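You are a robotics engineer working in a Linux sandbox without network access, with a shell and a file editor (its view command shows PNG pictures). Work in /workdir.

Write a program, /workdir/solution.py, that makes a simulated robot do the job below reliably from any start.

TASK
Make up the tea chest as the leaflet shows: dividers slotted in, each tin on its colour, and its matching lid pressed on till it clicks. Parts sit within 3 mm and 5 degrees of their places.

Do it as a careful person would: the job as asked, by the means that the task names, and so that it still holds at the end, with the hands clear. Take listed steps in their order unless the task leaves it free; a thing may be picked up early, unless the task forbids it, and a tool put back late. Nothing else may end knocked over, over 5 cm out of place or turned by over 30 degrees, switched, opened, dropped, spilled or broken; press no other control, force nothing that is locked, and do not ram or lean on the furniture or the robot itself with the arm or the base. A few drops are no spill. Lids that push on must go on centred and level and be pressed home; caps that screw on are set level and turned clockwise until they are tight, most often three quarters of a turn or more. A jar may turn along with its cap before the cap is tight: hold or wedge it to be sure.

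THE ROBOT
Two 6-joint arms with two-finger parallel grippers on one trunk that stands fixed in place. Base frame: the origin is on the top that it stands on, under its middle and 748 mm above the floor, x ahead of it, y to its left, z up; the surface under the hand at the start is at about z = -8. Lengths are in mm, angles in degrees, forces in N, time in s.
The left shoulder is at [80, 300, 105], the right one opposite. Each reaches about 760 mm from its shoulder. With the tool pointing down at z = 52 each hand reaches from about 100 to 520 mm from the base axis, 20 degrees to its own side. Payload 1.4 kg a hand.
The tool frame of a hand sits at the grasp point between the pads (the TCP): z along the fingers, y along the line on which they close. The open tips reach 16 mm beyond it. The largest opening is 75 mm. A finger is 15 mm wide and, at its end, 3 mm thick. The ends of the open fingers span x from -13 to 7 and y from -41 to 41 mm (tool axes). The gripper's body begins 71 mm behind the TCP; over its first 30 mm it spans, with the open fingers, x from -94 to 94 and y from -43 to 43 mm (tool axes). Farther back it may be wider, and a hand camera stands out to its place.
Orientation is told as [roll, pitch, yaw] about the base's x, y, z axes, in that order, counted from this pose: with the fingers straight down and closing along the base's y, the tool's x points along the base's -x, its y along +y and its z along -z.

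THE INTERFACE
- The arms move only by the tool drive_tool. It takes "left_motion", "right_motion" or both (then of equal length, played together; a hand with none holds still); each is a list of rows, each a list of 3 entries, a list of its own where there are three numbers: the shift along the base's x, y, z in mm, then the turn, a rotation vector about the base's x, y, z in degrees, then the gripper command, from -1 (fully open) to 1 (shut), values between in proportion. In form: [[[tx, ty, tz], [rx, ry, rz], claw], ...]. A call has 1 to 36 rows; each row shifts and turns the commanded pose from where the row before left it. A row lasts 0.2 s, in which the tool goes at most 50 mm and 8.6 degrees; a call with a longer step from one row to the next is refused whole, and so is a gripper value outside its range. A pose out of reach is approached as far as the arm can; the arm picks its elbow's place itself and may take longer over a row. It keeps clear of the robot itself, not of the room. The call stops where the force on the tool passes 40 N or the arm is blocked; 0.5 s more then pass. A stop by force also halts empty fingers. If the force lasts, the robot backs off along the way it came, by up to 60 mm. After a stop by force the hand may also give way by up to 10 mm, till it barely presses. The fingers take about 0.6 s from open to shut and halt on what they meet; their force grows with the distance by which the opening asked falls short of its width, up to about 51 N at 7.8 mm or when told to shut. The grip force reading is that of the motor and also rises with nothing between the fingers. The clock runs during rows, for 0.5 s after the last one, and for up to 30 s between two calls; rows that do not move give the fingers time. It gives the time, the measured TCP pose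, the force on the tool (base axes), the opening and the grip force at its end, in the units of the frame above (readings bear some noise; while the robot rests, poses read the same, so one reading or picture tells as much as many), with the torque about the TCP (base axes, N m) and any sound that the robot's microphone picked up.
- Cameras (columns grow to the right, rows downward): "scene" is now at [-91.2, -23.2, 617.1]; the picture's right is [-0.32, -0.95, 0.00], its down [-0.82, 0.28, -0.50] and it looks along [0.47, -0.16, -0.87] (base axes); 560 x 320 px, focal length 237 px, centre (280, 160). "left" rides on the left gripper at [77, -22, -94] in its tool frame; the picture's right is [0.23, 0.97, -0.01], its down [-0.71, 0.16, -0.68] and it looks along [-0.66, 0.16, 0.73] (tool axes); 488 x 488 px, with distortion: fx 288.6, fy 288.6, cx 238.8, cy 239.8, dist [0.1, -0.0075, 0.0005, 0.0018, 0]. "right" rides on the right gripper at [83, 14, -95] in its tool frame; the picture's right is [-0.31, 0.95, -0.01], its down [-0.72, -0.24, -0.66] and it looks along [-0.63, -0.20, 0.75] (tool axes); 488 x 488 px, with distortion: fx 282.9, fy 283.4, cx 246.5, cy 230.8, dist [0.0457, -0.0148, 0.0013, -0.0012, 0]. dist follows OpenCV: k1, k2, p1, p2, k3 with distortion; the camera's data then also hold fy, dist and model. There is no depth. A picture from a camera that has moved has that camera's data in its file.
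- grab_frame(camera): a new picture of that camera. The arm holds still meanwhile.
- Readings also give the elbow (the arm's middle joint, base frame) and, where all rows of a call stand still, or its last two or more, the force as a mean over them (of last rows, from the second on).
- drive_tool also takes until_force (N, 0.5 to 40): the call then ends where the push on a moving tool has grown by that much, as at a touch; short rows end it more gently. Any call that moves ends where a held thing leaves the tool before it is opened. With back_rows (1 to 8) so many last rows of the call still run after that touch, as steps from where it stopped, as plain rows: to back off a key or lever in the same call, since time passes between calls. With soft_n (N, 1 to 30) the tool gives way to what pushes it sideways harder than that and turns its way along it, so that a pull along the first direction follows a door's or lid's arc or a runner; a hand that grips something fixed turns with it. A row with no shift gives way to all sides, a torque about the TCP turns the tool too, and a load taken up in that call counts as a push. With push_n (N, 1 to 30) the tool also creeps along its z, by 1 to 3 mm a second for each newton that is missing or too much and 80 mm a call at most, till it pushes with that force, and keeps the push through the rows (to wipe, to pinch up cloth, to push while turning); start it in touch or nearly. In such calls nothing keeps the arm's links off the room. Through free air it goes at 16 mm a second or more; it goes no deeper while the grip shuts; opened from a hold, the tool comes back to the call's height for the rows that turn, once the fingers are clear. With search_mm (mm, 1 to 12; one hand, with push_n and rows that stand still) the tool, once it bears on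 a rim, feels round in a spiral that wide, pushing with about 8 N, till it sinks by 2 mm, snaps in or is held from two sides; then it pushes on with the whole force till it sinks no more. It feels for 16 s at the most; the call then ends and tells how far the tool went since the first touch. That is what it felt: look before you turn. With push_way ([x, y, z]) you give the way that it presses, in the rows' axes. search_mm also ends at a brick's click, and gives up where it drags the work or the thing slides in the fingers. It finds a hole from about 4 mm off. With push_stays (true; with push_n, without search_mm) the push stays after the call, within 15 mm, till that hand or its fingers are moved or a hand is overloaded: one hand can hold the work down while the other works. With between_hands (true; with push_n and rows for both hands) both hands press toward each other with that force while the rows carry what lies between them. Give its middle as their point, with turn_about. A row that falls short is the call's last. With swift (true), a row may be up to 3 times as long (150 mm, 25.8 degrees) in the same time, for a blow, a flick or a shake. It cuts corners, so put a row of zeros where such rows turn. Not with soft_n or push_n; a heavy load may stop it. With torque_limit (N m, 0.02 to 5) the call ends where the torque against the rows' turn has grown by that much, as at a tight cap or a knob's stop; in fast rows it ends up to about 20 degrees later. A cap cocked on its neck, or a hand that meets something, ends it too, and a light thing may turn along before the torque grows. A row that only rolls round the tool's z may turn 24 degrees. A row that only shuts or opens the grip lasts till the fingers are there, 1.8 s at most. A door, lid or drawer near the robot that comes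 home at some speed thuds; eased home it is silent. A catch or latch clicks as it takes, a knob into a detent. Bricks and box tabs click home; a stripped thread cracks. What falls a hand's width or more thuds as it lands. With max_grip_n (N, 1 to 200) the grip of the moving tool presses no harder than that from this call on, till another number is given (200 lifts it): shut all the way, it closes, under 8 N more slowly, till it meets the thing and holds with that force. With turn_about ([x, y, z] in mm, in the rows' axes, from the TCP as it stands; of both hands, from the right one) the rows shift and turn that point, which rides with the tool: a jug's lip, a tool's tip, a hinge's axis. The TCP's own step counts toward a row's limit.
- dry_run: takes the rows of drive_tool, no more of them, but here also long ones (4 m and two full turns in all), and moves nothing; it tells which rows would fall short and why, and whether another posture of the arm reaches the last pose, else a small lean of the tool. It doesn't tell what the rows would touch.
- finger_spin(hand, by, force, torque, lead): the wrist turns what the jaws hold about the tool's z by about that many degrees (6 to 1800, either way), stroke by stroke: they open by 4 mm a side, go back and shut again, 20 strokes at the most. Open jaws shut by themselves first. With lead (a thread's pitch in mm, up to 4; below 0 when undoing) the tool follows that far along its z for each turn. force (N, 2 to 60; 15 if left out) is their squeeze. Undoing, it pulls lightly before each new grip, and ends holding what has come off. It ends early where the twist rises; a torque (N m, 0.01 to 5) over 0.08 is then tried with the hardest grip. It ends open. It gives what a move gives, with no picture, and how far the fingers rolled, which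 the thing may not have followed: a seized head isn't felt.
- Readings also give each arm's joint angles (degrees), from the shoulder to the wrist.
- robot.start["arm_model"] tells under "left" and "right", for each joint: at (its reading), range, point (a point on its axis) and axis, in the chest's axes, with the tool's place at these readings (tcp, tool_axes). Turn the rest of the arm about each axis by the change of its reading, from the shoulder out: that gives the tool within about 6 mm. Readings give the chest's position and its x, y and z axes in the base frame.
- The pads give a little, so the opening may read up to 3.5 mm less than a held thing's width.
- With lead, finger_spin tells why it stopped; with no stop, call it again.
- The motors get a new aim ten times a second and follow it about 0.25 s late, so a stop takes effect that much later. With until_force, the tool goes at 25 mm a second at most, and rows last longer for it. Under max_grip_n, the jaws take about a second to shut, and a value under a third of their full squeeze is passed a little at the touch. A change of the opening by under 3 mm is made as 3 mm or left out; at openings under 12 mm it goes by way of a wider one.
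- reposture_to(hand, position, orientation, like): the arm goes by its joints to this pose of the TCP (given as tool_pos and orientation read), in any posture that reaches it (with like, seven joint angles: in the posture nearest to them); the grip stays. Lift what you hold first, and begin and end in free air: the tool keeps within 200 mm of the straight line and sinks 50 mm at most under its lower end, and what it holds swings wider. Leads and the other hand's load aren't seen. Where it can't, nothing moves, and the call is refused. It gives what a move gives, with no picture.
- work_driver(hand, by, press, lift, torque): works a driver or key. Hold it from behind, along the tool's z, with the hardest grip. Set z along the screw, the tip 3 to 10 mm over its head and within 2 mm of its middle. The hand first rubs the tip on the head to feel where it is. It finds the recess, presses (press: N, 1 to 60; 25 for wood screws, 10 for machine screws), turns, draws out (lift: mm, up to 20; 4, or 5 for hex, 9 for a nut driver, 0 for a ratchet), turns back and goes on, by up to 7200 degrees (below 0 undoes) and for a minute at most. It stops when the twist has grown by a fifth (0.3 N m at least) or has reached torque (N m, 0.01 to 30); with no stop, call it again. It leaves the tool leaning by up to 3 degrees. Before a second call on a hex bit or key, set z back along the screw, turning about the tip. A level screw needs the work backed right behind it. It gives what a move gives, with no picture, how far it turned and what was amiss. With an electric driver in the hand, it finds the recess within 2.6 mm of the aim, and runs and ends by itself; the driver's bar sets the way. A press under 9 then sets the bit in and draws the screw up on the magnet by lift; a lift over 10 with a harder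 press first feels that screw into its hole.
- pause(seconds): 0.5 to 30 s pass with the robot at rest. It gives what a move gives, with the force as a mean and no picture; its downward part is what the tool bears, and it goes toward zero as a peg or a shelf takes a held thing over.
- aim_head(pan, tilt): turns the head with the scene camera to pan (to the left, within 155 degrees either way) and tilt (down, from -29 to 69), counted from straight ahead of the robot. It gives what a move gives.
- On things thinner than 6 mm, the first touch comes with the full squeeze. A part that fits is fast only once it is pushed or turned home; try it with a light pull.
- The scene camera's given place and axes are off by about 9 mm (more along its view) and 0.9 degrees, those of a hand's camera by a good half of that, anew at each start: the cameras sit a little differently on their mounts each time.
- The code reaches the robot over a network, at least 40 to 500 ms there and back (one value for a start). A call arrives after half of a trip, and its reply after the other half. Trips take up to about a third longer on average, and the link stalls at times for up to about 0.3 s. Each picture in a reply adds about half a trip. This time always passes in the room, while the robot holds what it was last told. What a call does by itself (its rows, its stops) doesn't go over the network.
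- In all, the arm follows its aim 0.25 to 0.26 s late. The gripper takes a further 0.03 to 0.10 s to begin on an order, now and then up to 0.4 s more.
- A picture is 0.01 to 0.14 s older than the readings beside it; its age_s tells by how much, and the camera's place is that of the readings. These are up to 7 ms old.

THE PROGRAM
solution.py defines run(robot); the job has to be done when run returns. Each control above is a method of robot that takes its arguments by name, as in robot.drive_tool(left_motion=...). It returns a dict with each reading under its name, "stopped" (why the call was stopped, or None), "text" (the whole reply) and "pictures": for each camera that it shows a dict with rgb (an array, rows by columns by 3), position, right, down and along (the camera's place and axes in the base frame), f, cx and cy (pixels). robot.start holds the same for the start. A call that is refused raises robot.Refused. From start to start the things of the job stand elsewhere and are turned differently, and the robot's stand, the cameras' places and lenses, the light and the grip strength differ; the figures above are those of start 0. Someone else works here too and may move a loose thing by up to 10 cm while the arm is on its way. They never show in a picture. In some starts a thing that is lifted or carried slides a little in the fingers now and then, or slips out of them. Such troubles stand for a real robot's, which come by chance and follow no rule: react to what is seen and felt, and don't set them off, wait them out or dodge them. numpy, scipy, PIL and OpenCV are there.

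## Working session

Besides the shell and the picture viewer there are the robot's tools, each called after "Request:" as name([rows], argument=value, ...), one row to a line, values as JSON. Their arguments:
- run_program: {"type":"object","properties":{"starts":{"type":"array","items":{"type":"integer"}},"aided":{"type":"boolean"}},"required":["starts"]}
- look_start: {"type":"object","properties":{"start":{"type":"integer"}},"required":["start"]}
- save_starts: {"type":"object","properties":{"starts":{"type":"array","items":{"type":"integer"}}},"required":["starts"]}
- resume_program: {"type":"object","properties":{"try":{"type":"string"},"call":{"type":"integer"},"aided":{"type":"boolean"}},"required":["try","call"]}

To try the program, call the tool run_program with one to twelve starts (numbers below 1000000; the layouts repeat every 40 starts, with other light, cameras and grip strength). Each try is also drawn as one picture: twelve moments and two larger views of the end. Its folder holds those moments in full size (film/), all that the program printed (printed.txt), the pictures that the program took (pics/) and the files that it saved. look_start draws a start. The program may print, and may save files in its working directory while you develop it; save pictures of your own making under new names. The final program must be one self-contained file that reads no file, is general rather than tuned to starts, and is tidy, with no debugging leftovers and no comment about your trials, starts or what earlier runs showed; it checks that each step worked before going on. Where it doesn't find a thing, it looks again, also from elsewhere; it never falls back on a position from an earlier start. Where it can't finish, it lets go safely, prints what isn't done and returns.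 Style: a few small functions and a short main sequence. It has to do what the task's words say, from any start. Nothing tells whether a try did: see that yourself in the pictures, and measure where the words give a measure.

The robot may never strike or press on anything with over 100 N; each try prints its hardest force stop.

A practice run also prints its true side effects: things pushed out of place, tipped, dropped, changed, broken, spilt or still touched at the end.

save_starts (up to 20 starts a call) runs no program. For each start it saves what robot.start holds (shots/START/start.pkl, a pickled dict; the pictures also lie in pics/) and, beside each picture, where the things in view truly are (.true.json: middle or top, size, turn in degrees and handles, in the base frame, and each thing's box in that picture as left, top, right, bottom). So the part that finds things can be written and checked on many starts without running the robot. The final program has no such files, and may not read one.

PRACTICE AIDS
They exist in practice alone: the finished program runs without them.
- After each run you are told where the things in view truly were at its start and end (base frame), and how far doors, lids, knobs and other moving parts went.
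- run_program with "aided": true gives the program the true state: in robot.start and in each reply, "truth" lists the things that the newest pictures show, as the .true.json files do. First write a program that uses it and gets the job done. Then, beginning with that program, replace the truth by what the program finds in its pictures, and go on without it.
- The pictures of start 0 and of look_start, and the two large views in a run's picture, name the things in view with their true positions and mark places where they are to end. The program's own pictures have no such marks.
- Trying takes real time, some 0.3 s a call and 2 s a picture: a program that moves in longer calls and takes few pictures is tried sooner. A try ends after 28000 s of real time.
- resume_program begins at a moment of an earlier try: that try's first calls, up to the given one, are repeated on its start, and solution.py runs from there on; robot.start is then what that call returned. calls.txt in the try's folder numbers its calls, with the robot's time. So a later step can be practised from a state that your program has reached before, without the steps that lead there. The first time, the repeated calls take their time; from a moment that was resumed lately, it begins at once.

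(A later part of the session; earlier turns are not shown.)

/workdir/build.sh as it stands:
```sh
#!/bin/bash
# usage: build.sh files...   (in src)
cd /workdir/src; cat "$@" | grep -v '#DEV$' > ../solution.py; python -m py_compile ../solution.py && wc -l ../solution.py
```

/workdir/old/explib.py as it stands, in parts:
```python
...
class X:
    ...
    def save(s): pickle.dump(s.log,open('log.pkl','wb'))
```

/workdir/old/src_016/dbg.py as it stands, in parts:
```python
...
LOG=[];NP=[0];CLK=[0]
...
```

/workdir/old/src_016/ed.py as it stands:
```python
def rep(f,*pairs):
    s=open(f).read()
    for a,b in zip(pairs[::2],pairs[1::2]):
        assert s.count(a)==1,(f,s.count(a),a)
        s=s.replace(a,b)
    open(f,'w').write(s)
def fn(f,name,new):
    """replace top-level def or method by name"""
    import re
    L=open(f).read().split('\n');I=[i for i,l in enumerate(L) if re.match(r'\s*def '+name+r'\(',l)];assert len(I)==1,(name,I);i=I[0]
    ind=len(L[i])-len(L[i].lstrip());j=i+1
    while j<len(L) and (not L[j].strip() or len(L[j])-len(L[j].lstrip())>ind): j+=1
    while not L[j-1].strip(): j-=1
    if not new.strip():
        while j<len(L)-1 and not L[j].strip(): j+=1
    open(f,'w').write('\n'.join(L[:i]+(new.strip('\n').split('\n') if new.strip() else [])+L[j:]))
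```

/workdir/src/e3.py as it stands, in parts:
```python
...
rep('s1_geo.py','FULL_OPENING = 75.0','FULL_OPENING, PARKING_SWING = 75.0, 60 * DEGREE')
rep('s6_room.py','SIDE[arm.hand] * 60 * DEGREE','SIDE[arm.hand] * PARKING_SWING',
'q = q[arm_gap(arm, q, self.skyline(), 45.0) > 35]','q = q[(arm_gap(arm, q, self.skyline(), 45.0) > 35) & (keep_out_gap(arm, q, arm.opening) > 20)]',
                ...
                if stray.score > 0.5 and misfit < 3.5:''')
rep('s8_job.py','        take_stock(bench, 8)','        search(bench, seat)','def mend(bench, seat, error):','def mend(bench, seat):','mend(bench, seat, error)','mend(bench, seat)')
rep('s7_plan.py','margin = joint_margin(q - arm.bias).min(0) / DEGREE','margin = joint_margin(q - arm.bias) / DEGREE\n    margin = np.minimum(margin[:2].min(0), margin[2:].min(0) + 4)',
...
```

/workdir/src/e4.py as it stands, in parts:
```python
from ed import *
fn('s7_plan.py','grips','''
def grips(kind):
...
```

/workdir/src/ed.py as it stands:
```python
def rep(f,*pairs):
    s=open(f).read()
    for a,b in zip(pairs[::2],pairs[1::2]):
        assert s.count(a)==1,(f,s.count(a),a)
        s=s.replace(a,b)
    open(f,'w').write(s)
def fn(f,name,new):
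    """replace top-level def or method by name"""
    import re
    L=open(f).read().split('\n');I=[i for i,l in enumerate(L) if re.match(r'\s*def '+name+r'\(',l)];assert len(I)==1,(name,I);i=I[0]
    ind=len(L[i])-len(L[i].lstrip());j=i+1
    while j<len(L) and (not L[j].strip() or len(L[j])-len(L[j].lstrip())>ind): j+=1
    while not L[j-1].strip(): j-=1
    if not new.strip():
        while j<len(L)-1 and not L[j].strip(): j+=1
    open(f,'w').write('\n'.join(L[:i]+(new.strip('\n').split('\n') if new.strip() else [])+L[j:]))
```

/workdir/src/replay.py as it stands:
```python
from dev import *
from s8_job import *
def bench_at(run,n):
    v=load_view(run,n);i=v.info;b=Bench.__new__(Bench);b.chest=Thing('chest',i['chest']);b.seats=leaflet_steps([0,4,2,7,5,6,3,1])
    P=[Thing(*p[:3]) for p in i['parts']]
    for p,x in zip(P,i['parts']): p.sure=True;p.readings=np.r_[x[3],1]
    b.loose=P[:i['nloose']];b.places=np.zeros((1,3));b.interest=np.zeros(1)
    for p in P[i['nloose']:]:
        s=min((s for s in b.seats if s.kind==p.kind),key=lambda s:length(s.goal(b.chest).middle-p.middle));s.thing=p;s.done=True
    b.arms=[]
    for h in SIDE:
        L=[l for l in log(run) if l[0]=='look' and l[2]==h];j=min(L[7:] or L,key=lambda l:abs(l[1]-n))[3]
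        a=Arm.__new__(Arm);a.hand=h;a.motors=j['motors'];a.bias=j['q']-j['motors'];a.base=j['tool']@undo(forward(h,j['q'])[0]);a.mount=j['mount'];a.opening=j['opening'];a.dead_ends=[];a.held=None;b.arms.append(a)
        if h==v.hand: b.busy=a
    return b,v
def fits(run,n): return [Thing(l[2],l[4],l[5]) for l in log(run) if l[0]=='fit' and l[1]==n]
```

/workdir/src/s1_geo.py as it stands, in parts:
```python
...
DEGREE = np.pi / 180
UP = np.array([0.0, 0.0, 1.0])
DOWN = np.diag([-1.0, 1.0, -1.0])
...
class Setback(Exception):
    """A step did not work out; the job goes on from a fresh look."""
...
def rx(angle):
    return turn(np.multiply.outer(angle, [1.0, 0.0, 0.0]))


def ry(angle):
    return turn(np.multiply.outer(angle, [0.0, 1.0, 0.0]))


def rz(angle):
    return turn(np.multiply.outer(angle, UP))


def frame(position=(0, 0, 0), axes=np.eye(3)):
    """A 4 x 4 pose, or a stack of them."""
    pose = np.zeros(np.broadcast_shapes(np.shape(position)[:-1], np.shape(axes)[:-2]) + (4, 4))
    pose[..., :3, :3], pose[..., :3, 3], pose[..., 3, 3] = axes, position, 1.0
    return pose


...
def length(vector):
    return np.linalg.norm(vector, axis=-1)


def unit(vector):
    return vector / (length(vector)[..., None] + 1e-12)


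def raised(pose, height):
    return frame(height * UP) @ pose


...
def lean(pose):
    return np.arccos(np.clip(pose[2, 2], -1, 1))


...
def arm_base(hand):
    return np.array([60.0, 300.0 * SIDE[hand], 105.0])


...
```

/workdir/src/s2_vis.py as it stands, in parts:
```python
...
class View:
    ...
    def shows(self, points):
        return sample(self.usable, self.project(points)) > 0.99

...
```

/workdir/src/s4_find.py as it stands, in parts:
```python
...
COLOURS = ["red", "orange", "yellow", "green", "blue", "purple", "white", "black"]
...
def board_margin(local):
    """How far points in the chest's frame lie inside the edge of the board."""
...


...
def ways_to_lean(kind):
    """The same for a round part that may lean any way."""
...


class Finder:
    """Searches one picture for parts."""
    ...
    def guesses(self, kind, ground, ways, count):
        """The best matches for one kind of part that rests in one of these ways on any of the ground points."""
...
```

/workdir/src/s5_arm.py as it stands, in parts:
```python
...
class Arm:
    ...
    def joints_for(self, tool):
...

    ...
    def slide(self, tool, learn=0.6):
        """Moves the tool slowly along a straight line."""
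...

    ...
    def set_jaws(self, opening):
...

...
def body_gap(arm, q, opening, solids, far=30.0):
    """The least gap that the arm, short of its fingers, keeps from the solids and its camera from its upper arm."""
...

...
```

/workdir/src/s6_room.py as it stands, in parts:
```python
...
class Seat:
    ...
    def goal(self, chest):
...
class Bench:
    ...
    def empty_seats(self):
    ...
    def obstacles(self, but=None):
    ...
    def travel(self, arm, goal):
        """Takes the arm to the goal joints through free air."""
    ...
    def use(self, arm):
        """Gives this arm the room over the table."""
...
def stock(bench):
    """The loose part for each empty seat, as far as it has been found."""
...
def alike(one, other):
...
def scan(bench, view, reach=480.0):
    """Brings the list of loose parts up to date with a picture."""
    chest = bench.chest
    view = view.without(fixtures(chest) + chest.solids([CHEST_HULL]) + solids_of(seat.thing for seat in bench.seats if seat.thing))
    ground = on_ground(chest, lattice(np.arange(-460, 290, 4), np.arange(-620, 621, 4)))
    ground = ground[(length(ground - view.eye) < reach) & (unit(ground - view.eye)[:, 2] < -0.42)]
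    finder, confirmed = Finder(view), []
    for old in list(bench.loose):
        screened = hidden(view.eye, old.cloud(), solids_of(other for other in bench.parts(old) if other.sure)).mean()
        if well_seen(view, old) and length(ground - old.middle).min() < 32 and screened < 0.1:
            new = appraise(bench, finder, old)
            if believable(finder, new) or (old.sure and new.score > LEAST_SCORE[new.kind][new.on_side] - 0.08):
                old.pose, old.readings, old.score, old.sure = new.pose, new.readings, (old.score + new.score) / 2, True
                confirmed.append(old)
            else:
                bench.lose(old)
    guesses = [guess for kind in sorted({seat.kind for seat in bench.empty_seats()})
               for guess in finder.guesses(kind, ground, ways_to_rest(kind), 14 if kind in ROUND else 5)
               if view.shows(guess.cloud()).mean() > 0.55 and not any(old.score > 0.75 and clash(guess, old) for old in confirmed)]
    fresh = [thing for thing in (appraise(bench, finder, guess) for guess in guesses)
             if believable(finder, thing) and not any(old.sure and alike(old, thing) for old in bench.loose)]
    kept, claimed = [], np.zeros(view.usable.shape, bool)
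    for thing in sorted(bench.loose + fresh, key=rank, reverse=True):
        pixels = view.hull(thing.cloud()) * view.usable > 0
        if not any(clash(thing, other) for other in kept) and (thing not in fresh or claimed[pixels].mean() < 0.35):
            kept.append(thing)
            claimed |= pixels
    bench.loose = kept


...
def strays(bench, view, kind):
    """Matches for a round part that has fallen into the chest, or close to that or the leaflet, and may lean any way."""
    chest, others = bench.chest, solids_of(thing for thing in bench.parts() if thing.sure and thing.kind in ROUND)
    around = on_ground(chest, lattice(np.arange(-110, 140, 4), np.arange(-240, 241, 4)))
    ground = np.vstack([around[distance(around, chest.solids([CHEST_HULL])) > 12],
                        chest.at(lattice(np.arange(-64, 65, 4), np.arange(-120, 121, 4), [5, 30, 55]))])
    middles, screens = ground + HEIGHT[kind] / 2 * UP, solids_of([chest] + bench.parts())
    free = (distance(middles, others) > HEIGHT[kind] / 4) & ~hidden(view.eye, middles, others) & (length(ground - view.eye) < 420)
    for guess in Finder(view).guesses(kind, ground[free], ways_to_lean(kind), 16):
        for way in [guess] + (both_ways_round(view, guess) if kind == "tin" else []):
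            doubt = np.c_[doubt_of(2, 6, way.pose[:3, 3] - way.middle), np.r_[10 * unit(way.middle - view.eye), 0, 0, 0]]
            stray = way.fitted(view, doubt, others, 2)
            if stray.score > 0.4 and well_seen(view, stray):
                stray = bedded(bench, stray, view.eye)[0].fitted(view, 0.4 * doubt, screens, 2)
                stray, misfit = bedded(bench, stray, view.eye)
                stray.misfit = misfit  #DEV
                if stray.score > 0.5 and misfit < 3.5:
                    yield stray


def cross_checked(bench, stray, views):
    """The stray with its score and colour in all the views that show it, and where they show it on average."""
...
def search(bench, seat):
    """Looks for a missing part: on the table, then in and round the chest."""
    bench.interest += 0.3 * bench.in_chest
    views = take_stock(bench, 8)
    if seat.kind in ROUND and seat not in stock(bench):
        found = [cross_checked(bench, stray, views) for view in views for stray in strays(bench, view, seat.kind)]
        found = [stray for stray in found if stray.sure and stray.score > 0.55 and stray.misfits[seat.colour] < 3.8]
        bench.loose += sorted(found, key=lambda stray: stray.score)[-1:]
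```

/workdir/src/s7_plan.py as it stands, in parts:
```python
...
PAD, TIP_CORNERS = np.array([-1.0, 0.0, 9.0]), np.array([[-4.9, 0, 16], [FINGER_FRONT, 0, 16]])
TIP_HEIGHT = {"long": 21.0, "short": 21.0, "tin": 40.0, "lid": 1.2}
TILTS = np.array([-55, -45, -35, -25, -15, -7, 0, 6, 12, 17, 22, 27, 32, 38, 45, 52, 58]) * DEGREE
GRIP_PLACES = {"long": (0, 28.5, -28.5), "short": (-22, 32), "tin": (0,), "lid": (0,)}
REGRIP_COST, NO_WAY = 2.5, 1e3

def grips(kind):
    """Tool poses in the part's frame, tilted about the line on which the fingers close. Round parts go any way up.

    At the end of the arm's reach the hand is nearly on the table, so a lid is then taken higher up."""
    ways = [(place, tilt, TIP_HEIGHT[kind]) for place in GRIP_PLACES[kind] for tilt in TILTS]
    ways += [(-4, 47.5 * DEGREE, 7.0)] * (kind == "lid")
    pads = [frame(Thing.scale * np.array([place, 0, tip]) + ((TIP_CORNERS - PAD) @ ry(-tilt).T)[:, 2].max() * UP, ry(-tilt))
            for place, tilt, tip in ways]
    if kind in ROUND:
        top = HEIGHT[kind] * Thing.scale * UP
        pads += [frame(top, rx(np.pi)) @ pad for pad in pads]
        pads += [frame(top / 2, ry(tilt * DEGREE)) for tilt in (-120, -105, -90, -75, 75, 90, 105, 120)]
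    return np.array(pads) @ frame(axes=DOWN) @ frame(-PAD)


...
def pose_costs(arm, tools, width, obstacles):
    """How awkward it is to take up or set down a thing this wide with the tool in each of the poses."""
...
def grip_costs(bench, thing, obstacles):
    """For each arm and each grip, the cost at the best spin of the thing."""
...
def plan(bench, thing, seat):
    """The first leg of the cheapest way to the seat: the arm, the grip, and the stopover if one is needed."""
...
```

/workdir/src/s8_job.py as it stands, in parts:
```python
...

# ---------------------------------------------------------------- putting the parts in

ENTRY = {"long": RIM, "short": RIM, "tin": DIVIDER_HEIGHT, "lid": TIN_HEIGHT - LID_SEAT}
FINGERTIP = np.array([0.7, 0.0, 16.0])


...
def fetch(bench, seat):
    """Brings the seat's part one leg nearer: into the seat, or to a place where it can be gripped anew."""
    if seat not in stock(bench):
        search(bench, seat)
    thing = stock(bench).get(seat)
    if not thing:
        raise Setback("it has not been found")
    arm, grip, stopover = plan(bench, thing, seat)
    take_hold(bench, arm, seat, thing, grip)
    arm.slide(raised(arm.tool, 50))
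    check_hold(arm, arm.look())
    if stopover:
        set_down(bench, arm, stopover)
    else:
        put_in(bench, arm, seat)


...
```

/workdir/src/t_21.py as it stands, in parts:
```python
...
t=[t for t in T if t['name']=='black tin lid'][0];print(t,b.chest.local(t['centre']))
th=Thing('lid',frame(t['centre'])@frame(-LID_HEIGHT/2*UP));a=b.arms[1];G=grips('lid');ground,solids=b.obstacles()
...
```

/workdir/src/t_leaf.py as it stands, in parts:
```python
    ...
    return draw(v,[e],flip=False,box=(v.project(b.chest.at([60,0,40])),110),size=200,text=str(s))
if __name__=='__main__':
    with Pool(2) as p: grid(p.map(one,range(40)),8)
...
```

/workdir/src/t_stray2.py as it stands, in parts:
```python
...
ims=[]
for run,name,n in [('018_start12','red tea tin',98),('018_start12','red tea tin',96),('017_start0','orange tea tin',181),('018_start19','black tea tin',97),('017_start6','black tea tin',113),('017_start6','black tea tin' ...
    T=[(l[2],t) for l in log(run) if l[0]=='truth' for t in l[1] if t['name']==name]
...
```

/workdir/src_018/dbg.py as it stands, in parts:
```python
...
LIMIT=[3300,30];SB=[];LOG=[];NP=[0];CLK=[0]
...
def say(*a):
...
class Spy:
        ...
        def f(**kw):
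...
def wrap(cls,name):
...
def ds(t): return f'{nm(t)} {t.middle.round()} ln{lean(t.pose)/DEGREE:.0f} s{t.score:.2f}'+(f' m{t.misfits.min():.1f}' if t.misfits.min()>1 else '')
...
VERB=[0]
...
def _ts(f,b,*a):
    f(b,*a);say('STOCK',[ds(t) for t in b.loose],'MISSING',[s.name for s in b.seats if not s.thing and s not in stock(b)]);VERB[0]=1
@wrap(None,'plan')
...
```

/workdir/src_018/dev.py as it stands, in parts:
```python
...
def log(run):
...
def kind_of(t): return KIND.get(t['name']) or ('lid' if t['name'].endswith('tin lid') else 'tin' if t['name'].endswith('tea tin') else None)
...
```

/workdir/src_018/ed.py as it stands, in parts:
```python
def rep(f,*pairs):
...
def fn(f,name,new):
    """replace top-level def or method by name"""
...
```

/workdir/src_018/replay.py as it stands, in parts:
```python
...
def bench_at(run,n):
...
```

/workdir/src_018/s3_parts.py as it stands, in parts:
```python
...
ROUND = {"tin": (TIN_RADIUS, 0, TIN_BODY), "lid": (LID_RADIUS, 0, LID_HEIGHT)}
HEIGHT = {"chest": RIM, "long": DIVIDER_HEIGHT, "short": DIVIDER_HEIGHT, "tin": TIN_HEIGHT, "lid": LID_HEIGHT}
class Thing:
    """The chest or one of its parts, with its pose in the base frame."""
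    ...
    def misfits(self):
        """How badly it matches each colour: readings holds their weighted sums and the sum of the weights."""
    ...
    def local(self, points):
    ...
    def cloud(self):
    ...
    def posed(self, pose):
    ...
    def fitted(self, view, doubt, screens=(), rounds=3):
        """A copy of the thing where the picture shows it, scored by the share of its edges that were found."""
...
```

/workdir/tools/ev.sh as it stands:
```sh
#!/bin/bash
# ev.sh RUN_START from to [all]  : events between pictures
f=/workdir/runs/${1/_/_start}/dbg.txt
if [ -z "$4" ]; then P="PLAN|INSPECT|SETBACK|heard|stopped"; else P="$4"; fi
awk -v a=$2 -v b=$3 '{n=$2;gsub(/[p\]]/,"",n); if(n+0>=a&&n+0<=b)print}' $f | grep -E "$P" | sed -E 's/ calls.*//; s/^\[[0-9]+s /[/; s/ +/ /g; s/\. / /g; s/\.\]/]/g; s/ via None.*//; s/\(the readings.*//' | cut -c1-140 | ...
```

```bash
cd /workdir/src; export OMP_NUM_THREADS=1; cat > e5.py <<'EOF'
from ed import *
fn('s7_plan.py','grips','''
def grips(kind):
    """Tool poses in the part's frame, tilted about the line on which the fingers close. Round parts go any way up."""
    pads = [frame(Thing.scale * np.array([place, 0, TIP_HEIGHT[kind]]) + ((TIP_CORNERS - PAD) @ ry(tilt))[:, 2].max() * UP, ry(-tilt))
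            for place in GRIP_PLACES[kind] for tilt in TILTS]
    if kind in ROUND:
        top = HEIGHT[kind] * Thing.scale * UP
        pads += [frame(top, rx(np.pi)) @ pad for pad in pads]
        pads += [frame(top / 2, ry(tilt * DEGREE)) for tilt in (-120, -105, -90, -75, 75, 90, 105, 120)]
    return np.array(pads) @ frame(axes=DOWN) @ frame(-PAD)
''')
rep('s8_job.py','''# ---------------------------------------------------------------- putting the parts in
''','''def draw_near(bench, arm, thing):
    """Hooks the shut fingers over the far side of a part that lies too far off for a grip, and pulls it in."""
    out = unit((thing.middle - arm_base(arm.hand)) * [1, 1, 0])
    tip = thing.middle * [1, 1, 0] + (thing.width / 2 + 12) * out + (thing.cloud()[:, 2].max() - 6) * UP
    tools = frame(tip, rz(np.arctan2(out[1], out[0])) @ ry(127 * DEGREE) @ rz(np.array([95, -95]) * DEGREE)) @ frame(-FINGERTIP)
    costs = pose_costs(arm, tools, -9, bench.obstacles(thing))
    if costs.min() >= NO_WAY:
        raise Setback("it lies out of reach")
    tool, pull = tools[costs.argmin()], frame(-45 * out)
    bench.use(arm)
    arm.set_jaws(0.0)
    bench.travel(arm, arm.joints_for(raised(tool, 35)))
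    for pose in (tool, pull @ tool, raised(pull @ tool, 50)):
        arm.slide(pose, 0.0)
    thing.pose = pull @ thing.pose


# ---------------------------------------------------------------- putting the parts in
''','FINGERTIP = np.array([0.7, 0.0, 16.0])\n','','''    arm, grip, stopover = plan(bench, thing, seat)
''','''    way, arm = min(((length(thing.middle - arm_base(arm.hand)), arm) for arm in bench.arms), key=lambda pair: pair[0])
    if way > 640 and grip_costs(bench, thing, bench.obstacles(thing)).min() >= NO_WAY:
        return draw_near(bench, arm, thing)
    arm, grip, stopover = plan(bench, thing, seat)
''')
rep('s7_plan.py','TIP_HEIGHT = {','FINGERTIP = TIP_CORNERS.mean(0)\nTIP_HEIGHT = {')
EOF
python3 e5.py; sed -i '/^print(a.mount/,$d' t_21.py; cat >> t_21.py <<'EOF'
for x in T:
    k=kind_of(x)
    if k=='lid' and x['name']!=t['name']: b.loose.append(Thing(k,frame(x['centre'])@frame(-HEIGHT[k]/2*UP)))
for x in b.seats: x.thing=x.goal(b.chest) if x.kind!='lid' else None
thing,arm=th,a
out = unit((thing.middle - arm_base(arm.hand)) * [1, 1, 0])
tip = thing.middle * [1, 1, 0] + (thing.width / 2 + 12) * out + (thing.cloud()[:, 2].max() - 6) * UP
tools = frame(tip, rz(np.arctan2(out[1], out[0])) @ ry(127 * DEGREE) @ rz(np.array([95, -95]) * DEGREE)) @ frame(-FINGERTIP)
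print(pose_costs(arm, tools, -9, b.obstacles(thing)),a.joints_for(tools)/DEGREE,body_gap(a,a.joints_for(tools),0,sum(b.obstacles(),[])))
for d in(0,15,25,35,45): print(d,grip_costs(b,th.posed(frame(-d*out)@th.pose),b.obstacles()).min(),board_margin(b.chest.local(th.middle-d*out)))
EOF
python3 t_21.py; cat t_mock.py
```

```text
{'name': 'black tin lid', 'centre': [714.0, -493.0, -3.0], 'size': [46.0, 46.0, 13.0], 'yaw': -28.0, 'tilt': 0, 'foot_top_z': [-9.0, 4.0]} [  58.51 -434.15  -10.9 ]
[5.39 6.51] [[-20.93  67.81  35.02  24.25  -3.58  92.3 ]
 [-11.96  67.81  35.02  24.25   3.58 -92.3 ]] [18.85  8.45]
0 1000.0 -66.15202298520671
15 1000.0 -55.31870026741359
25 1000.0 -48.09648512221827
35 1000.0 -40.874269977022834
45 7.437143737475091 -33.65205483182751
# smoke test: runs the s8 code on a mock arm that repeats one logged picture
from replay import *
import s8_job,traceback
class Rb:
    Refused=KeyError
def mock(run,n):
    b,v=bench_at(run,n);v.rgb=np.float32(v.rgb)
    for a in b.arms:
        a.leads,a.kicks=np.array([-FRICTION,FRICTION]),np.array([FRICTION,FRICTION])*1.4;a.aim=a.motors;a.claw=1;a.clicked=False;a.grey=v.grey
        def send(aims,a=a):
            for x in aims: a.motors=np.clip(a.motors,x-FRICTION,x+FRICTION)
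            a.aim=aims[-1]
        a.send=send;a.look=lambda **k:copy.deepcopy(v)
    return b,v
for run,n in(('017_start8',216),('017_start0',38),('017_start3',int(sys.argv[1]) if (sys:=__import__('sys')).argv[1:] else 90)):
    b,v=mock(run,n);a=b.busy;h=fits(run,n)[0];a.held=a.gripped=h.posed(undo(a.tool)@h.pose)
    seat=min((s for s in b.seats if s.kind==h.kind),key=lambda s:length((s.goal(b.chest).middle-h.middle)[:2]))
    for name,f in (('put_in',lambda:put_in(b,a,seat)),('start_in',lambda:start_in(b,a,seat,frame(axes=rz(rotvec((undo(seat.goal(b.chest).pose)@h.pose)[:3,:3])[2])))),('centre',lambda:centre(b,a,seat)),('leave',lambda:leave(b,a,seat)),('inspect',lambda:inspect(b,seat))):
        a.motors=v.info['motors'];a.held=a.gripped=h.posed(undo(a.tool)@h.pose)
        try: f();print(h.kind,name,'ok')
        except Setback as e: print(h.kind,name,e)
        except Exception: traceback.print_exc()
```

```bash
cd /workdir/src; sed -i 's/frame(-45 \* out)/frame(-50 * out)/' s8_job.py; cat >> dbg.py <<'EOF'
@wrap(None,'search')
def _search(f,b,seat):
    v=VERB[0];VERB[0]=0;o=list(b.loose);CC.clear();f(b,seat);VERB[0]=v
    if CC: say('STRAYS',seat.name,*[f'| {b.chest.local(t.middle).round()} ln{lean(t.pose)/DEGREE:.0f} s{t.score:.2f} n{len(t.all)} b{t.misfit:.1f} c{t.misfits[seat.colour]:.1f}' for t in [t for i,t in enumerate(sorted(CC,key=lambda t:-t.score)) if not any(alike(t,u) for u in sorted(CC,key=lambda t:-t.score)[:i])][:3]])
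CC=[]
@wrap(None,'cross_checked')
def _cc(f,*a):
    VERB[0]=0;n=len(LOG);r=f(*a);del LOG[n:];CC.append(r);return r
@wrap(None,'strays')
def _st(f,*a):
    VERB[0]=0;n=len(LOG);r=list(f(*a));del LOG[n:];return r
@wrap(None,'draw_near')
def _dn(f,b,a,t): say('PLAN draw',ds(t));f(b,a,t)
EOF
cat > drop.py <<'EOF'
from dbg import *  #DEV
LIMIT[:]=[5200,45];DROPPED=set()
@wrap(None,'line_up')
def _drop(f,b,arm,seat,*a):
    k=b.seats.index(seat)
    if seat not in DROPPED and k in(4,6,7,9,10,13,18):
        DROPPED.add(seat);g=np.random.default_rng(int(abs(b.chest.pose[1,3])*10)+k);d=np.r_[g.uniform(-22,22,2),0]
        arm.slide(frame(d)@arm.tool);arm.set_jaws(62);arm.slide(raised(arm.tool,45));arm.set_jaws(0);say('PLAN DROP',seat.name,d.round());raise Setback('dropped on purpose')
    return f(b,arm,seat,*a)
EOF
../build.sh s[1-9]_*.py dbg.py drop.py
```

```text
1941 ../solution.py
```

Request:
run_program(starts=[21,23,24,25], aided=true)

```text
start 21: the program ran to its end; ended at 555 s after 244 calls; force stops 0; side effects: none; picture: runs/019_start21/film.png
truly, at the start (base frame, mm): long divider middle [349.0, -203.0, 21.0], turned 121.0 degrees; short divider middle [235.0, -106.0, 21.0], turned 121.0 degrees; short divider middle [307.0, -228.0, 21.0], turned 121.0 degrees; short divider middle [380.0, -350.0, 21.0], turned 121.0 degrees; black tea tin middle [326.0, 79.0, 31.0], turned 21.0 degrees; yellow tea tin middle [290.0, -41.0, 31.0], turned 36.0 degrees; blue tea tin middle [343.0, -20.0, 31.0], turned 81.0 degrees; red tea tin middle [95.0, -60.0, 12.0], turned 127.0 degrees; orange tea tin middle [351.0, 209.0, 31.0], turned 153.0 degrees; green tea tin middle [179.0, 173.0, 20.0], turned -11.0 degrees; white tea tin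 middle [172.0, -2.0, 31.0], turned 53.0 degrees; purple tea tin middle [269.0, 224.0, 20.0], turned 156.0 degrees; black tin lid middle [714.0, -493.0, -3.0], turned -28.0 degrees; yellow tin lid middle [501.0, -412.0, 8.0], turned -39.0 degrees; blue tin lid middle [487.0, -597.0, -3.0], turned -147.0 degrees; red tin lid middle [569.0, -312.0, 8.0], turned 2.0 degrees
truly, at the end (base frame, mm): long divider middle [451.0, -142.0, 27.0], turned -59.0 degrees; short divider middle [421.0, -91.0, 27.0], turned 31.0 degrees; short divider middle [451.0, -142.0, 27.0], turned -149.0 degrees; short divider middle [481.0, -192.0, 27.0], turned -149.0 degrees; black tea tin middle [326.0, 79.0, 31.0], turned 21.0 degrees; yellow tea tin middle [290.0, -41.0, 31.0], turned 36.0 degrees; blue tea tin middle [343.0, -20.0, 31.0], turned 81.0 degrees; red tea tin middle [516.0, -205.0, 53.0], turned -48.0 degrees; white tea tin middle [172.0, -2.0, 31.0], turned 53.0 degrees; black tin lid middle [714.0, -493.0, -3.0], turned -28.0 degrees; yellow tin lid middle [501.0, -412.0, 8.0], turned -39.0 degrees; red tin lid middle [569.0, -312.0, 8.0], turned 2.0 degrees; orange tin lid middle [647.0, -536.0, -3.0], turned 90.0 degrees; green tin lid middle [322.0, -354.0, 7.0], turned -145.0 degrees; purple tin lid middle [688.0, -350.0, 8.0], turned 108.0 degrees; tea chest work board middle [405.0, -169.0, 3.0], turned -59.0 degrees
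['run:1917', 'run:1823', 'fill:1801', 'fetch:1718', 'search:1346'] TypeError("'NoneType' object is not iterable")
calls 244 pics 71 real 580 cpu 73 clock 555.1 setbacks 2

start 23: the program ran to its end; ended at 775 s after 298 calls; force stops 0; side effects: none; picture: runs/019_start23/film.png
truly, at the start (base frame, mm): long divider middle [295.0, 54.0, 29.0], turned 87.0 degrees; short divider middle [254.0, 195.0, 29.0], turned 87.0 degrees; short divider middle [247.0, 56.0, 29.0], turned -118.0 degrees; short divider middle [218.0, -64.0, 29.0], turned 69.0 degrees; black tea tin middle [305.0, 257.0, 38.0], turned -146.0 degrees; yellow tea tin middle [562.0, 353.0, 20.0], turned 90.0 degrees; blue tea tin middle [423.0, 210.0, 38.0], turned -15.0 degrees; red tea tin middle [371.0, 453.0, 28.0], turned -123.0 degrees; orange tea tin middle [270.0, 327.0, 38.0], turned -65.0 degrees; green tea tin middle [163.0, 178.0, 20.0], turned 88.0 degrees; white tea tin middle [354.0, 316.0, 38.0], turned 14.0 degrees; purple tea tin middle [474.0, 447.0, 28.0], turned -146.0 degrees; black tin lid middle [336.0, -117.0, 16.0], turned 75.0 degrees; yellow tin lid middle [233.0, -300.0, 16.0], turned 51.0 degrees; blue tin lid middle [385.0, -332.0, 13.0], turned 167.0 degrees; red tin lid middle [381.0, -210.0, 16.0], turned -17.0 degrees
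truly, at the end (base frame, mm): long divider middle [411.0, 49.0, 34.0], turned 87.0 degrees; short divider middle [413.0, 106.0, 34.0], turned 178.0 degrees; short divider middle [411.0, 48.0, 34.0], turned -2.0 degrees; short divider middle [408.0, -9.0, 34.0], turned -2.0 degrees; black tea tin middle [365.0, 215.0, 38.0], turned -133.0 degrees; yellow tea tin middle [562.0, 353.0, 20.0], turned 90.0 degrees; blue tea tin middle [423.0, 210.0, 38.0], turned -15.0 degrees; red tea tin middle [430.0, -33.0, 44.0], turned 166.0 degrees; orange tea tin middle [270.0, 327.0, 38.0], turned -65.0 degrees; green tea tin middle [163.0, 178.0, 20.0], turned 88.0 degrees; white tea tin middle [354.0, 316.0, 38.0], turned 14.0 degrees; red tin lid middle [381.0, -210.0, 16.0], turned -17.0 degrees; orange tin lid middle [349.0, -410.0, 5.0], turned 145.0 degrees; green tin lid middle [453.0, -200.0, 16.0], turned -14.0 degrees; tea chest middle [411.0, 48.0, 29.0], turned -93.0 degrees; tea chest work board middle [358.0, 51.0, 10.0], turned -93.0 degrees
['run:1917', 'run:1823', 'fill:1801', 'fetch:1718', 'search:1346'] TypeError("'NoneType' object is not iterable")
calls 298 pics 71 real 793 cpu 80 clock 774.2 setbacks 2

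start 24: the program ran to its end; ended at 883 s after 309 calls; force stops 0; side effects: none; picture: runs/019_start24/film.png
truly, at the start (base frame, mm): long divider middle [276.0, 48.0, 20.0], turned 94.0 degrees; short divider middle [220.0, 180.0, 20.0], turned 94.0 degrees; short divider middle [230.0, 45.0, 20.0], turned -112.0 degrees; short divider middle [252.0, -84.0, 20.0], turned 93.0 degrees; black tea tin middle [429.0, 279.0, 29.0], turned 5.0 degrees; yellow tea tin middle [378.0, 465.0, 19.0], turned -31.0 degrees; blue tea tin middle [245.0, 370.0, 29.0], turned -177.0 degrees; red tea tin middle [379.0, 265.0, 29.0], turned 103.0 degrees; orange tea tin middle [248.0, 288.0, 29.0], turned -88.0 degrees; green tea tin middle [132.0, 426.0, 19.0], turned 14.0 degrees; white tea tin middle [277.0, 197.0, 29.0], turned -91.0 degrees; purple tea tin middle [511.0, 388.0, 11.0], turned 94.0 degrees; black tin lid middle [306.0, -415.0, -3.0], turned 111.0 degrees; yellow tin lid middle [385.0, -171.0, 8.0], turned -171.0 degrees; blue tin lid middle [498.0, -383.0, -3.0], turned 161.0 degrees; red tin lid middle [461.0, -153.0, 8.0], turned 152.0 degrees
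truly, at the end (base frame, mm): long divider middle [387.0, 56.0, 26.0], turned 94.0 degrees; short divider middle [383.0, 112.0, 26.0], turned -176.0 degrees; short divider middle [388.0, 56.0, 26.0], turned 4.0 degrees; short divider middle [391.0, 1.0, 26.0], turned 4.0 degrees; red tea tin middle [427.0, -25.0, 49.0], turned 71.0 degrees; black tin lid middle [306.0, -415.0, -3.0], turned 111.0 degrees; yellow tin lid middle [385.0, -171.0, 8.0], turned -171.0 degrees; blue tin lid middle [498.0, -383.0, -3.0], turned 161.0 degrees; red tin lid middle [461.0, -153.0, 8.0], turned 152.0 degrees; orange tin lid middle [219.0, -366.0, -3.0], turned -145.0 degrees; green tin lid middle [192.0, -162.0, 5.0], turned 81.0 degrees; white tin lid middle [407.0, -397.0, -3.0], turned 18.0 degrees; purple tin lid middle [320.0, -163.0, 8.0], turned 93.0 degrees; tea chest middle [387.0, 56.0, 20.0], turned -86.0 degrees; tea chest work board middle [337.0, 53.0, 2.0], turned -86.0 degrees; tea chest leaflet middle [612.0, 74.0, 124.0], turned -84.0 degrees
['run:1917', 'run:1823', 'fill:1801', 'fetch:1718', 'search:1346'] TypeError("'NoneType' object is not iterable")
calls 309 pics 90 real 818 cpu 131 clock 882.6 setbacks 1

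start 25: the program ran to its end; ended at 531 s after 230 calls; force stops 0; side effects: none; picture: runs/019_start25/film.png
truly, at the start (base frame, mm): long divider middle [319.0, 101.0, 22.0], turned 75.0 degrees; short divider middle [308.0, 251.0, 22.0], turned 75.0 degrees; short divider middle [286.0, 115.0, 22.0], turned 74.0 degrees; short divider middle [235.0, -24.0, 22.0], turned 75.0 degrees; black tea tin middle [560.0, 304.0, 32.0], turned 149.0 degrees; yellow tea tin middle [276.0, 293.0, 32.0], turned -98.0 degrees; blue tea tin middle [582.0, 358.0, 32.0], turned 9.0 degrees; red tea tin middle [379.0, 363.0, 32.0], turned 94.0 degrees; orange tea tin middle [460.0, 413.0, 32.0], turned -7.0 degrees; green tea tin middle [292.0, 352.0, 32.0], turned 166.0 degrees; white tea tin middle [473.0, 223.0, 32.0], turned 19.0 degrees; purple tea tin middle [585.0, 483.0, 13.0], turned -20.0 degrees; black tin lid middle [350.0, -310.0, 7.0], turned 141.0 degrees; yellow tin lid middle [180.0, -153.0, 9.0], turned -14.0 degrees; blue tin lid middle [319.0, -120.0, 9.0], turned -123.0 degrees; red tin lid middle [213.0, -219.0, 9.0], turned -151.0 degrees
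truly, at the end (base frame, mm): long divider middle [434.0, 71.0, 28.0], turned -105.0 degrees; short divider middle [448.0, 128.0, 28.0], turned 165.0 degrees; short divider middle [433.0, 71.0, 28.0], turned 166.0 degrees; short divider middle [418.0, 14.0, 28.0], turned 165.0 degrees; yellow tea tin middle [276.0, 294.0, 32.0], turned -98.0 degrees; red tea tin middle [434.0, -24.0, 38.0], turned 16.0 degrees; green tea tin middle [292.0, 352.0, 32.0], turned 166.0 degrees; yellow tin lid middle [180.0, -153.0, 9.0], turned -14.0 degrees; blue tin lid middle [319.0, -120.0, 9.0], turned -123.0 degrees; orange tin lid middle [387.0, -212.0, 9.0], turned 24.0 degrees; green tin lid middle [276.0, -236.0, 9.0], turned -17.0 degrees; white tin lid middle [184.0, -349.0, -2.0], turned 113.0 degrees; purple tin lid middle [431.0, -140.0, 9.0], turned -173.0 degrees; tea chest work board middle [382.0, 85.0, 3.0], turned -105.0 degrees; tea chest middle [434.0, 71.0, 22.0], turned -105.0 degrees; tea chest leaflet middle [660.0, 39.0, 124.0], turned -105.0 degrees
['run:1917', 'run:1823', 'fill:1801', 'fetch:1718', 'search:1346'] TypeError("'NoneType' object is not iterable")
calls 230 pics 63 real 570 cpu 62 clock 531.0 setbacks 1
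```

```bash
cd /workdir/src; python3 - <<'EOF'
from ed import *
rep('dbg.py',"    f(b,*a);say('STOCK'","    r=f(b,*a);say('STOCK'","s not in stock(b)]);VERB[0]=1","s not in stock(b)]);VERB[0]=1;return r")
EOF
python3 score.py 019; cat > t_stray.py <<'EOF'
from replay import *
import sys,time,re
from multiprocessing import Pool
def one(a):
    run,name,ns=a;out=[]
    T=[(l[2],t) for l in log(run) if l[0]=='truth' for t in l[1] if t['name']==name];kind=kind_of(T[0][1])
    V=[bench_at(run,n)[1] for n in ns];b,_=bench_at(run,ns[-1]);t=min(T,key=lambda x:abs(x[0]-ns[3]))[1];col=COLOURS.index(name.split()[0])
    t0=time.time();R=[cross_checked(b,s,V) for v in V for s in strays(b,v,kind)];R.sort(key=lambda r:-r.score)
    out.append(f"{run} {name} {b.chest.local(t['centre']).round()} t{t['tilt']} {ns} {len(R)} {time.time()-t0:.0f}s shown {[int(length(v.eye-t['centre'])) for v in V if v.shows(np.array([t['centre']]))[0]]}");K=[]
    for s in R:
        if not any(alike(s,k) for k in K): K.append(s)
    for s in K[:3]: out.append(f"   e{length(s.middle-t['centre']):.0f} ln{lean(s.pose)/DEGREE:.0f} s{s.score:.2f} b{s.misfit:.1f} c{s.misfits[col]:.1f} {np.array(s.all)}")
    return '\n'.join(out)
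if __name__=='__main__':
    C=[(f'019_start{s}','red tea tin',range(n-7,n+1)) for s,n in((21,71),(23,71),(24,90),(25,63))]+[('017_start6','black tea tin',range(113,121))]
    with Pool(2) as p: print(*p.map(one,C,1),sep='\n')
EOF
export OMP_NUM_THREADS=1; python3 t_stray.py; ../tools/ev.sh 019_24 0 99
```

```text
21 [323.9 382.8 499.9] plans 6 dropped on purpose[62] it is not in its[63]
23 [296.8 302.5 494. ] plans 6 dropped on purpose[63] a pose was out of[63]
24 [381.4 411.2 442.4] plans 6 dropped on purpose[82]
25 [280.5 347.4 530.1] plans 6 dropped on purpose[55]
019_start21 red tea tin [ 19. -84.  43.] t40 range(64, 72) 20 33s shown [262, 344, 307, 410]
   e4 ln39 s0.82 b1.2 c2.4 [0.82 0.83 0.79 0.83]
   e4 ln140 s0.74 b0.7 c1.7 [0.77 0.7  0.78 0.73]
   e118 ln94 s0.54 b2.8 c3.9 [0.32 0.54 0.76]
019_start23 red tea tin [ 11. -81.  29.] t0 range(64, 72) 8 25s shown [308, 318, 404]
   e22 ln47 s0.53 b2.3 c3.5 [0.51 0.54]
   e116 ln93 s0.52 b2.7 c5.2 [0.4  0.65]
   e64 ln99 s0.46 b2.9 c2.3 [0.47 0.44]
019_start24 red tea tin [ 34. -82.  39.] t53 range(83, 91) 22 41s shown [317, 302, 307, 236]
   e5 ln52 s0.83 b0.3 c1.9 [0.84 0.88 0.78 0.81]
   e8 ln128 s0.65 b2.1 c2.0 [0.67 0.61 0.67]
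   e27 ln83 s0.45 b0.2 c1.8 [0.44 0.51 0.39]
019_start25 red tea tin [ 29. -82.  26.] t0 range(56, 64) 8 23s shown [349, 289, 353]
   e10 ln1 s0.83 b0.3 c4.7 [0.87 0.74 0.88]
   e164 ln93 s0.59 b0.3 c2.7 [0.59]
   e165 ln87 s0.50 b0.6 c2.7 [0.5]
017_start6 black tea tin [121. 127.   8.] t90 range(113, 121) 6 20s shown [356, 337, 334]
   e221 ln108 s0.50 b0.4 c5.0 [0.5]
   e198 ln78 s0.48 b1.8 c6.0 [0.48]
   e195 ln15 s0.46 b1.9 c4.7 [0.46]
[p50] PLAN long divider long [275 45 23] ln0 s0.78 left tilt 6 x -28
[p57] INSPECT long divider [ 0.24 0.53 -0 ] ln0.0 s0.75 
[p57] PLAN short divider short [251 -88 23] ln0 s0.85 right tilt 12 x -22
[p64] INSPECT short divider [ 0.01 0.26 -0 ] ln0.0 s0.81 
[p64] PLAN short divider short [229 42 22] ln0 s0.82 left tilt 6 x 31
[p72] INSPECT short divider [ 0.36 -0.02 -0 ] ln0.0 s0.85 
[p72] PLAN short divider short [220 178 23] ln0 s0.80 left tilt 6 x 31
[p79] INSPECT short divider [-0.23 -0.16 -0 ] ln0.0 s0.89 
[p79] PLAN red tin red tin [381 264 29] ln0 s0.89 left tilt 17 x 0
[p82] PLAN DROP red tin [-13 -18 0]
[p82] SETBACK dropped on purpose
```

```bash
cd /workdir/src; export OMP_NUM_THREADS=1; python3 where.py 019_23 'red tea tin' 63 71 3; cp ../pics/m.png ../pics/a.png;  python3 where.py 017_6 'black tea tin' 113 121 3; python3 -c "
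from PIL import Image
a=Image.open('/workdir/pics/a.png');b=Image.open('/workdir/pics/m.png');c=Image.new('RGB',(1800,300));c.paste(a,(0,0));c.paste(b,(900,0));c.save('/workdir/pics/m.png')"; ../tools/ev.sh 019_23 62 71 '.' | tail -32; ../tools/ev.sh 017_6 113 121 scan
```

```text
{'name': 'red tea tin', 'centre': [371.0, 453.0, 78.0], 'size': [42.0, 42.0, 58.0], 'yaw': -123.0, 'tilt': 0, 'foot_top_z': [49.0, 107.0]} [-69.34 393.35  62.44]
{'name': 'black tea tin', 'centre': [495.0, 196.0, 21.0], 'size': [42.0, 42.0, 57.0], 'yaw': -176.0, 'tilt': 90, 'foot_top_z': [-9.0, 51.0]} [120.75 127.21   7.92]
[p62] fit tin 0.83 [ 0.1 -1.4 1.2 0.1 -0.1 -0.2]
[p62] set_jaws 53.9 [-0 0.1 0 0 0 -0.1] open 53.4
[p62] settle 2 [ 1.6 -0.5 1.7 -0.1 -0.5 -0.1]
[p62] settle 2 [-0.8 0.3 0.4 -0.1 -0.5 0 ]
[p62] set_jaws 0.0 [ 0.1 -0.1 0.1 -0.1 -0.1 -0 ] open 40.6
[p63] fit tin 0.87 [ 0.1 0.5 0.5 0 -0 -0 ]
[p63] set_jaws 62 [-0.1 -0.3 0 -0 -0 -0 ] open 61.6
[p63] set_jaws 0 [-1.1 -0 0.8 0.1 0 0 ] open 0.0
[p63] PLAN DROP red tin [-21 -21 0]
[p63] SETBACK dropped on purpose
[p63] set_jaws 10.0 [-3.8 -4.9 3.5 -0.8 -0.1 -0.2] open 10.1
[p63] call 271 drive_tool ['left hand out of reach, approached as far as the arm can: row 3 (row 3: joint 4 at its end (1 is at the shoulder
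[p63] SETBACK a pose was out of reach
[p63] set_jaws 20.0 [ 1 1.7 -4.4 0.5 0.4 0.4] open 20.0
[p63] set_jaws 12.0 [ 0.7 -0.8 0.2 -0.2 -0.2 -0 ] open 12.0
[p63] set_jaws 12.0 [-0.3 -0.2 0 0 -0.1 -0.2] open 12.2
[p64] scan left 16 15 + [] - []
[p65] scan left 15 14 + [] - ['yellow tin [582 362 15] ln87 s0.72']
[p66] scan left 16 15 + ['yellow tin [576 357 17] ln87 s0.76'] - []
[p67] scan left 16 15 + [] - []
[p68] scan left 15 14 + [] - ['black tin [316 259 36] ln0 s0.77']
[p69] scan left 16 15 + ['black tin [377 219 36] ln0 s0.74'] - []
[p70] scan left 16 15 + [] - []
[p71] scan left 16 15 + [] - []
[p71] STOCK ['purple tin [489 454 25] ln1 s0.86', 'orange tin [280 331 37] ln1 s0.79', 'blue tin [439 216 34] ln1 s0.78', 'white tin [364 32
[p113] scan left 13 11 + [] - []
[p114] scan left 13 11 + [] - []
[p115] scan left 13 11 + [] - []
[p116] scan left 13 11 + [] - []
[p117] scan left 13 11 + [] - []
[p118] scan left 13 11 + [] - []
[p119] scan left 13 11 + [] - []
[p120] scan left 13 11 + [] - []
[p121] scan left 13 11 + ['white tin [349 399 39] ln0 s0.81 m1.0'] - ['white tin [351 398 41] ln0 s0.78']
```

View /workdir/pics/m.png

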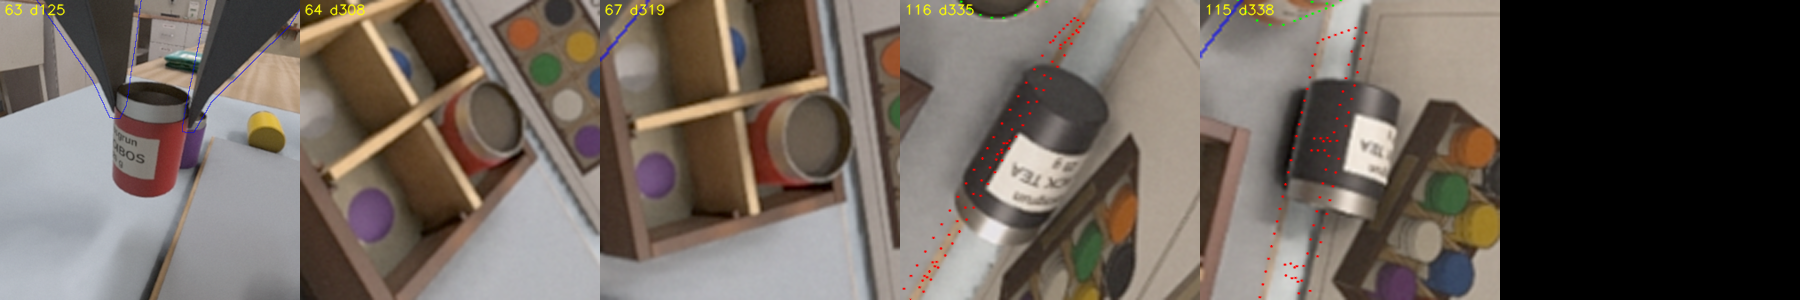

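```bash
cd /workdir/src; export OMP_NUM_THREADS=1; python3 - <<'EOF'
from ed import *
rep('s6_room.py','''    for guess in Finder(view).guesses(kind, ground[free], ways_to_lean(kind), 16):
''','''    seated = [seat.goal(chest) for seat in bench.empty_seats() if seat.kind == kind]
    for guess in seated + Finder(view).guesses(kind, ground[free], ways_to_lean(kind), 16):
''','way.fitted(view, doubt, others, 2)','way.fitted(view, doubt, screens, 2)',
'''    if seat.kind in ROUND and seat not in stock(bench):
''','''    if seat.kind in ROUND and seat not in stock(bench):
        bench.loose = list(stock(bench).values())
''','''        found = [stray for stray in found if stray.sure and stray.score > 0.55 and stray.misfits[seat.colour] < 3.8]
        bench.loose += sorted(found, key=lambda stray: stray.score)[-1:]
''','''        merits = [stray.sure * stray.score - 0.03 * min(stray.misfits[seat.colour], 4) for stray in found]
        if max(merits, default=0) > 0.5:
            bench.loose.append(found[np.argmax(merits)])
            bench.loose[-1].readings = np.r_[12.0 * (np.arange(len(COLOURS)) != seat.colour), 3]
''')
rep('t_stray.py','    t0=time.time()','    b.loose=[x for x in b.loose if x.kind in ROUND];t0=time.time()',"range(113,121))]","range(113,121)),('018_start12','red tea tin',range(92,100)),('017_start0','orange tea tin',range(180,188))]")
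EOF
python3 t_stray.py; grep -h "out of reach" ../runs/019_start23/dbg.txt | head -1
```

```text
019_start21 red tea tin [ 19. -84.  43.] t40 range(64, 72) 21 48s shown [262, 344, 307, 410]
   e4 ln39 s0.82 b1.2 c2.5 [0.82 0.82 0.8  0.82]
   e4 ln140 s0.74 b0.7 c1.7 [0.77 0.7  0.76 0.72]
   e26 ln88 s0.50 b2.7 c1.9 [0.3  0.44 0.76 0.5 ]
019_start23 red tea tin [ 11. -81.  29.] t0 range(64, 72) 6 36s shown [308, 318, 404]
   e14 ln1 s0.84 b0.6 c3.7 [0.86 0.82]
   e64 ln101 s0.46 b2.9 c2.3 [0.48 0.44]
   e116 ln92 s0.42 b2.7 c5.2 [0.21 0.63]
019_start24 red tea tin [ 34. -82.  39.] t53 range(83, 91) 26 56s shown [317, 302, 307, 236]
   e5 ln52 s0.83 b0.3 c1.9 [0.84 0.88 0.78 0.81]
   e8 ln128 s0.65 b1.8 c2.0 [0.66 0.61 0.68]
   e10 ln137 s0.53 b1.5 c1.9 [0.47 0.54 0.6 ]
019_start25 red tea tin [ 29. -82.  26.] t0 range(56, 64) 14 32s shown [349, 289, 353]
   e10 ln1 s0.83 b0.4 c4.7 [0.87 0.74 0.88]
   e9 ln167 s0.61 b0.5 c2.8 [0.64 0.57 0.61]
   e164 ln93 s0.59 b0.3 c2.8 [0.59]
017_start6 black tea tin [121. 127.   8.] t90 range(113, 121) 10 27s shown [356, 337, 334]
   e6 ln91 s0.64 b0.2 c0.7 [0.58 0.7 ]
   e6 ln86 s0.51 b0.7 c0.8 [0.53 0.49]
   e221 ln108 s0.51 b0.6 c4.9 [0.51]
018_start12 red tea tin [ 29. -91.  40.] t53 range(92, 100) 13 43s shown [294, 381, 223]
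   e5 ln52 s0.83 b0.1 c2.6 [0.88 0.79]
   e8 ln127 s0.70 b1.9 c2.9 [0.76 0.64]
   e128 ln96 s0.46 b2.7 c4.3 [0.51 0.41]
017_start0 orange tea tin [-44.  87.  42.] t57 range(180, 188) 14 27s shown [241, 294, 285, 353]
   e10 ln56 s0.78 b0.3 c1.1 [0.71 0.86]
   e19 ln119 s0.68 b2.4 c0.8 [0.64 0.71 0.62 0.75]
   e13 ln128 s0.64 b0.9 c1.1 [0.73 0.55 0.74 0.55]
[659s p63] call 271 drive_tool ['left hand out of reach, approached as far as the arm can: row 3 (row 3: joint 4 at its end (1 is at the shoulder); short by 10.0 mm and 1.0 degrees)']
```

```bash
cd /workdir/src; python3 - <<'EOF'
from ed import *
rep('s6_room.py','''    finder, confirmed = Finder(view), []
''','''    finder, confirmed, kinds = Finder(view), [], sorted({seat.kind for seat in bench.empty_seats()})
    bench.loose = [thing for thing in bench.loose if thing.sure or thing.kind in kinds]
''','''    guesses = [guess for kind in sorted({seat.kind for seat in bench.empty_seats()})
               for guess in finder''','''    guesses = [guess for kind in kinds for guess in finder''')
EOF
cat > t_search.py <<'EOF'
from replay import *
import s6_room
run='019_start25';V=[bench_at(run,n)[1] for n in range(56,64)];b,_=bench_at(run,63)
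scan(b,V[-1]);s6_room.take_stock=lambda b,n:V;b.in_chest=np.zeros(1);search(b,b.seats[4]);t=stock(b)[b.seats[4]];print(t.middle,t.score,plan(b,t,b.seats[4])[::2])
EOF
export OMP_NUM_THREADS=1; python3 t_search.py && ../build.sh s[1-9]_*.py dbg.py drop.py
```

```text
[426.93 -29.87  40.45] 0.8272208807298767 (<s5_arm.Arm object at 0x7fdd98186410>, None)
1945 ../solution.py
```

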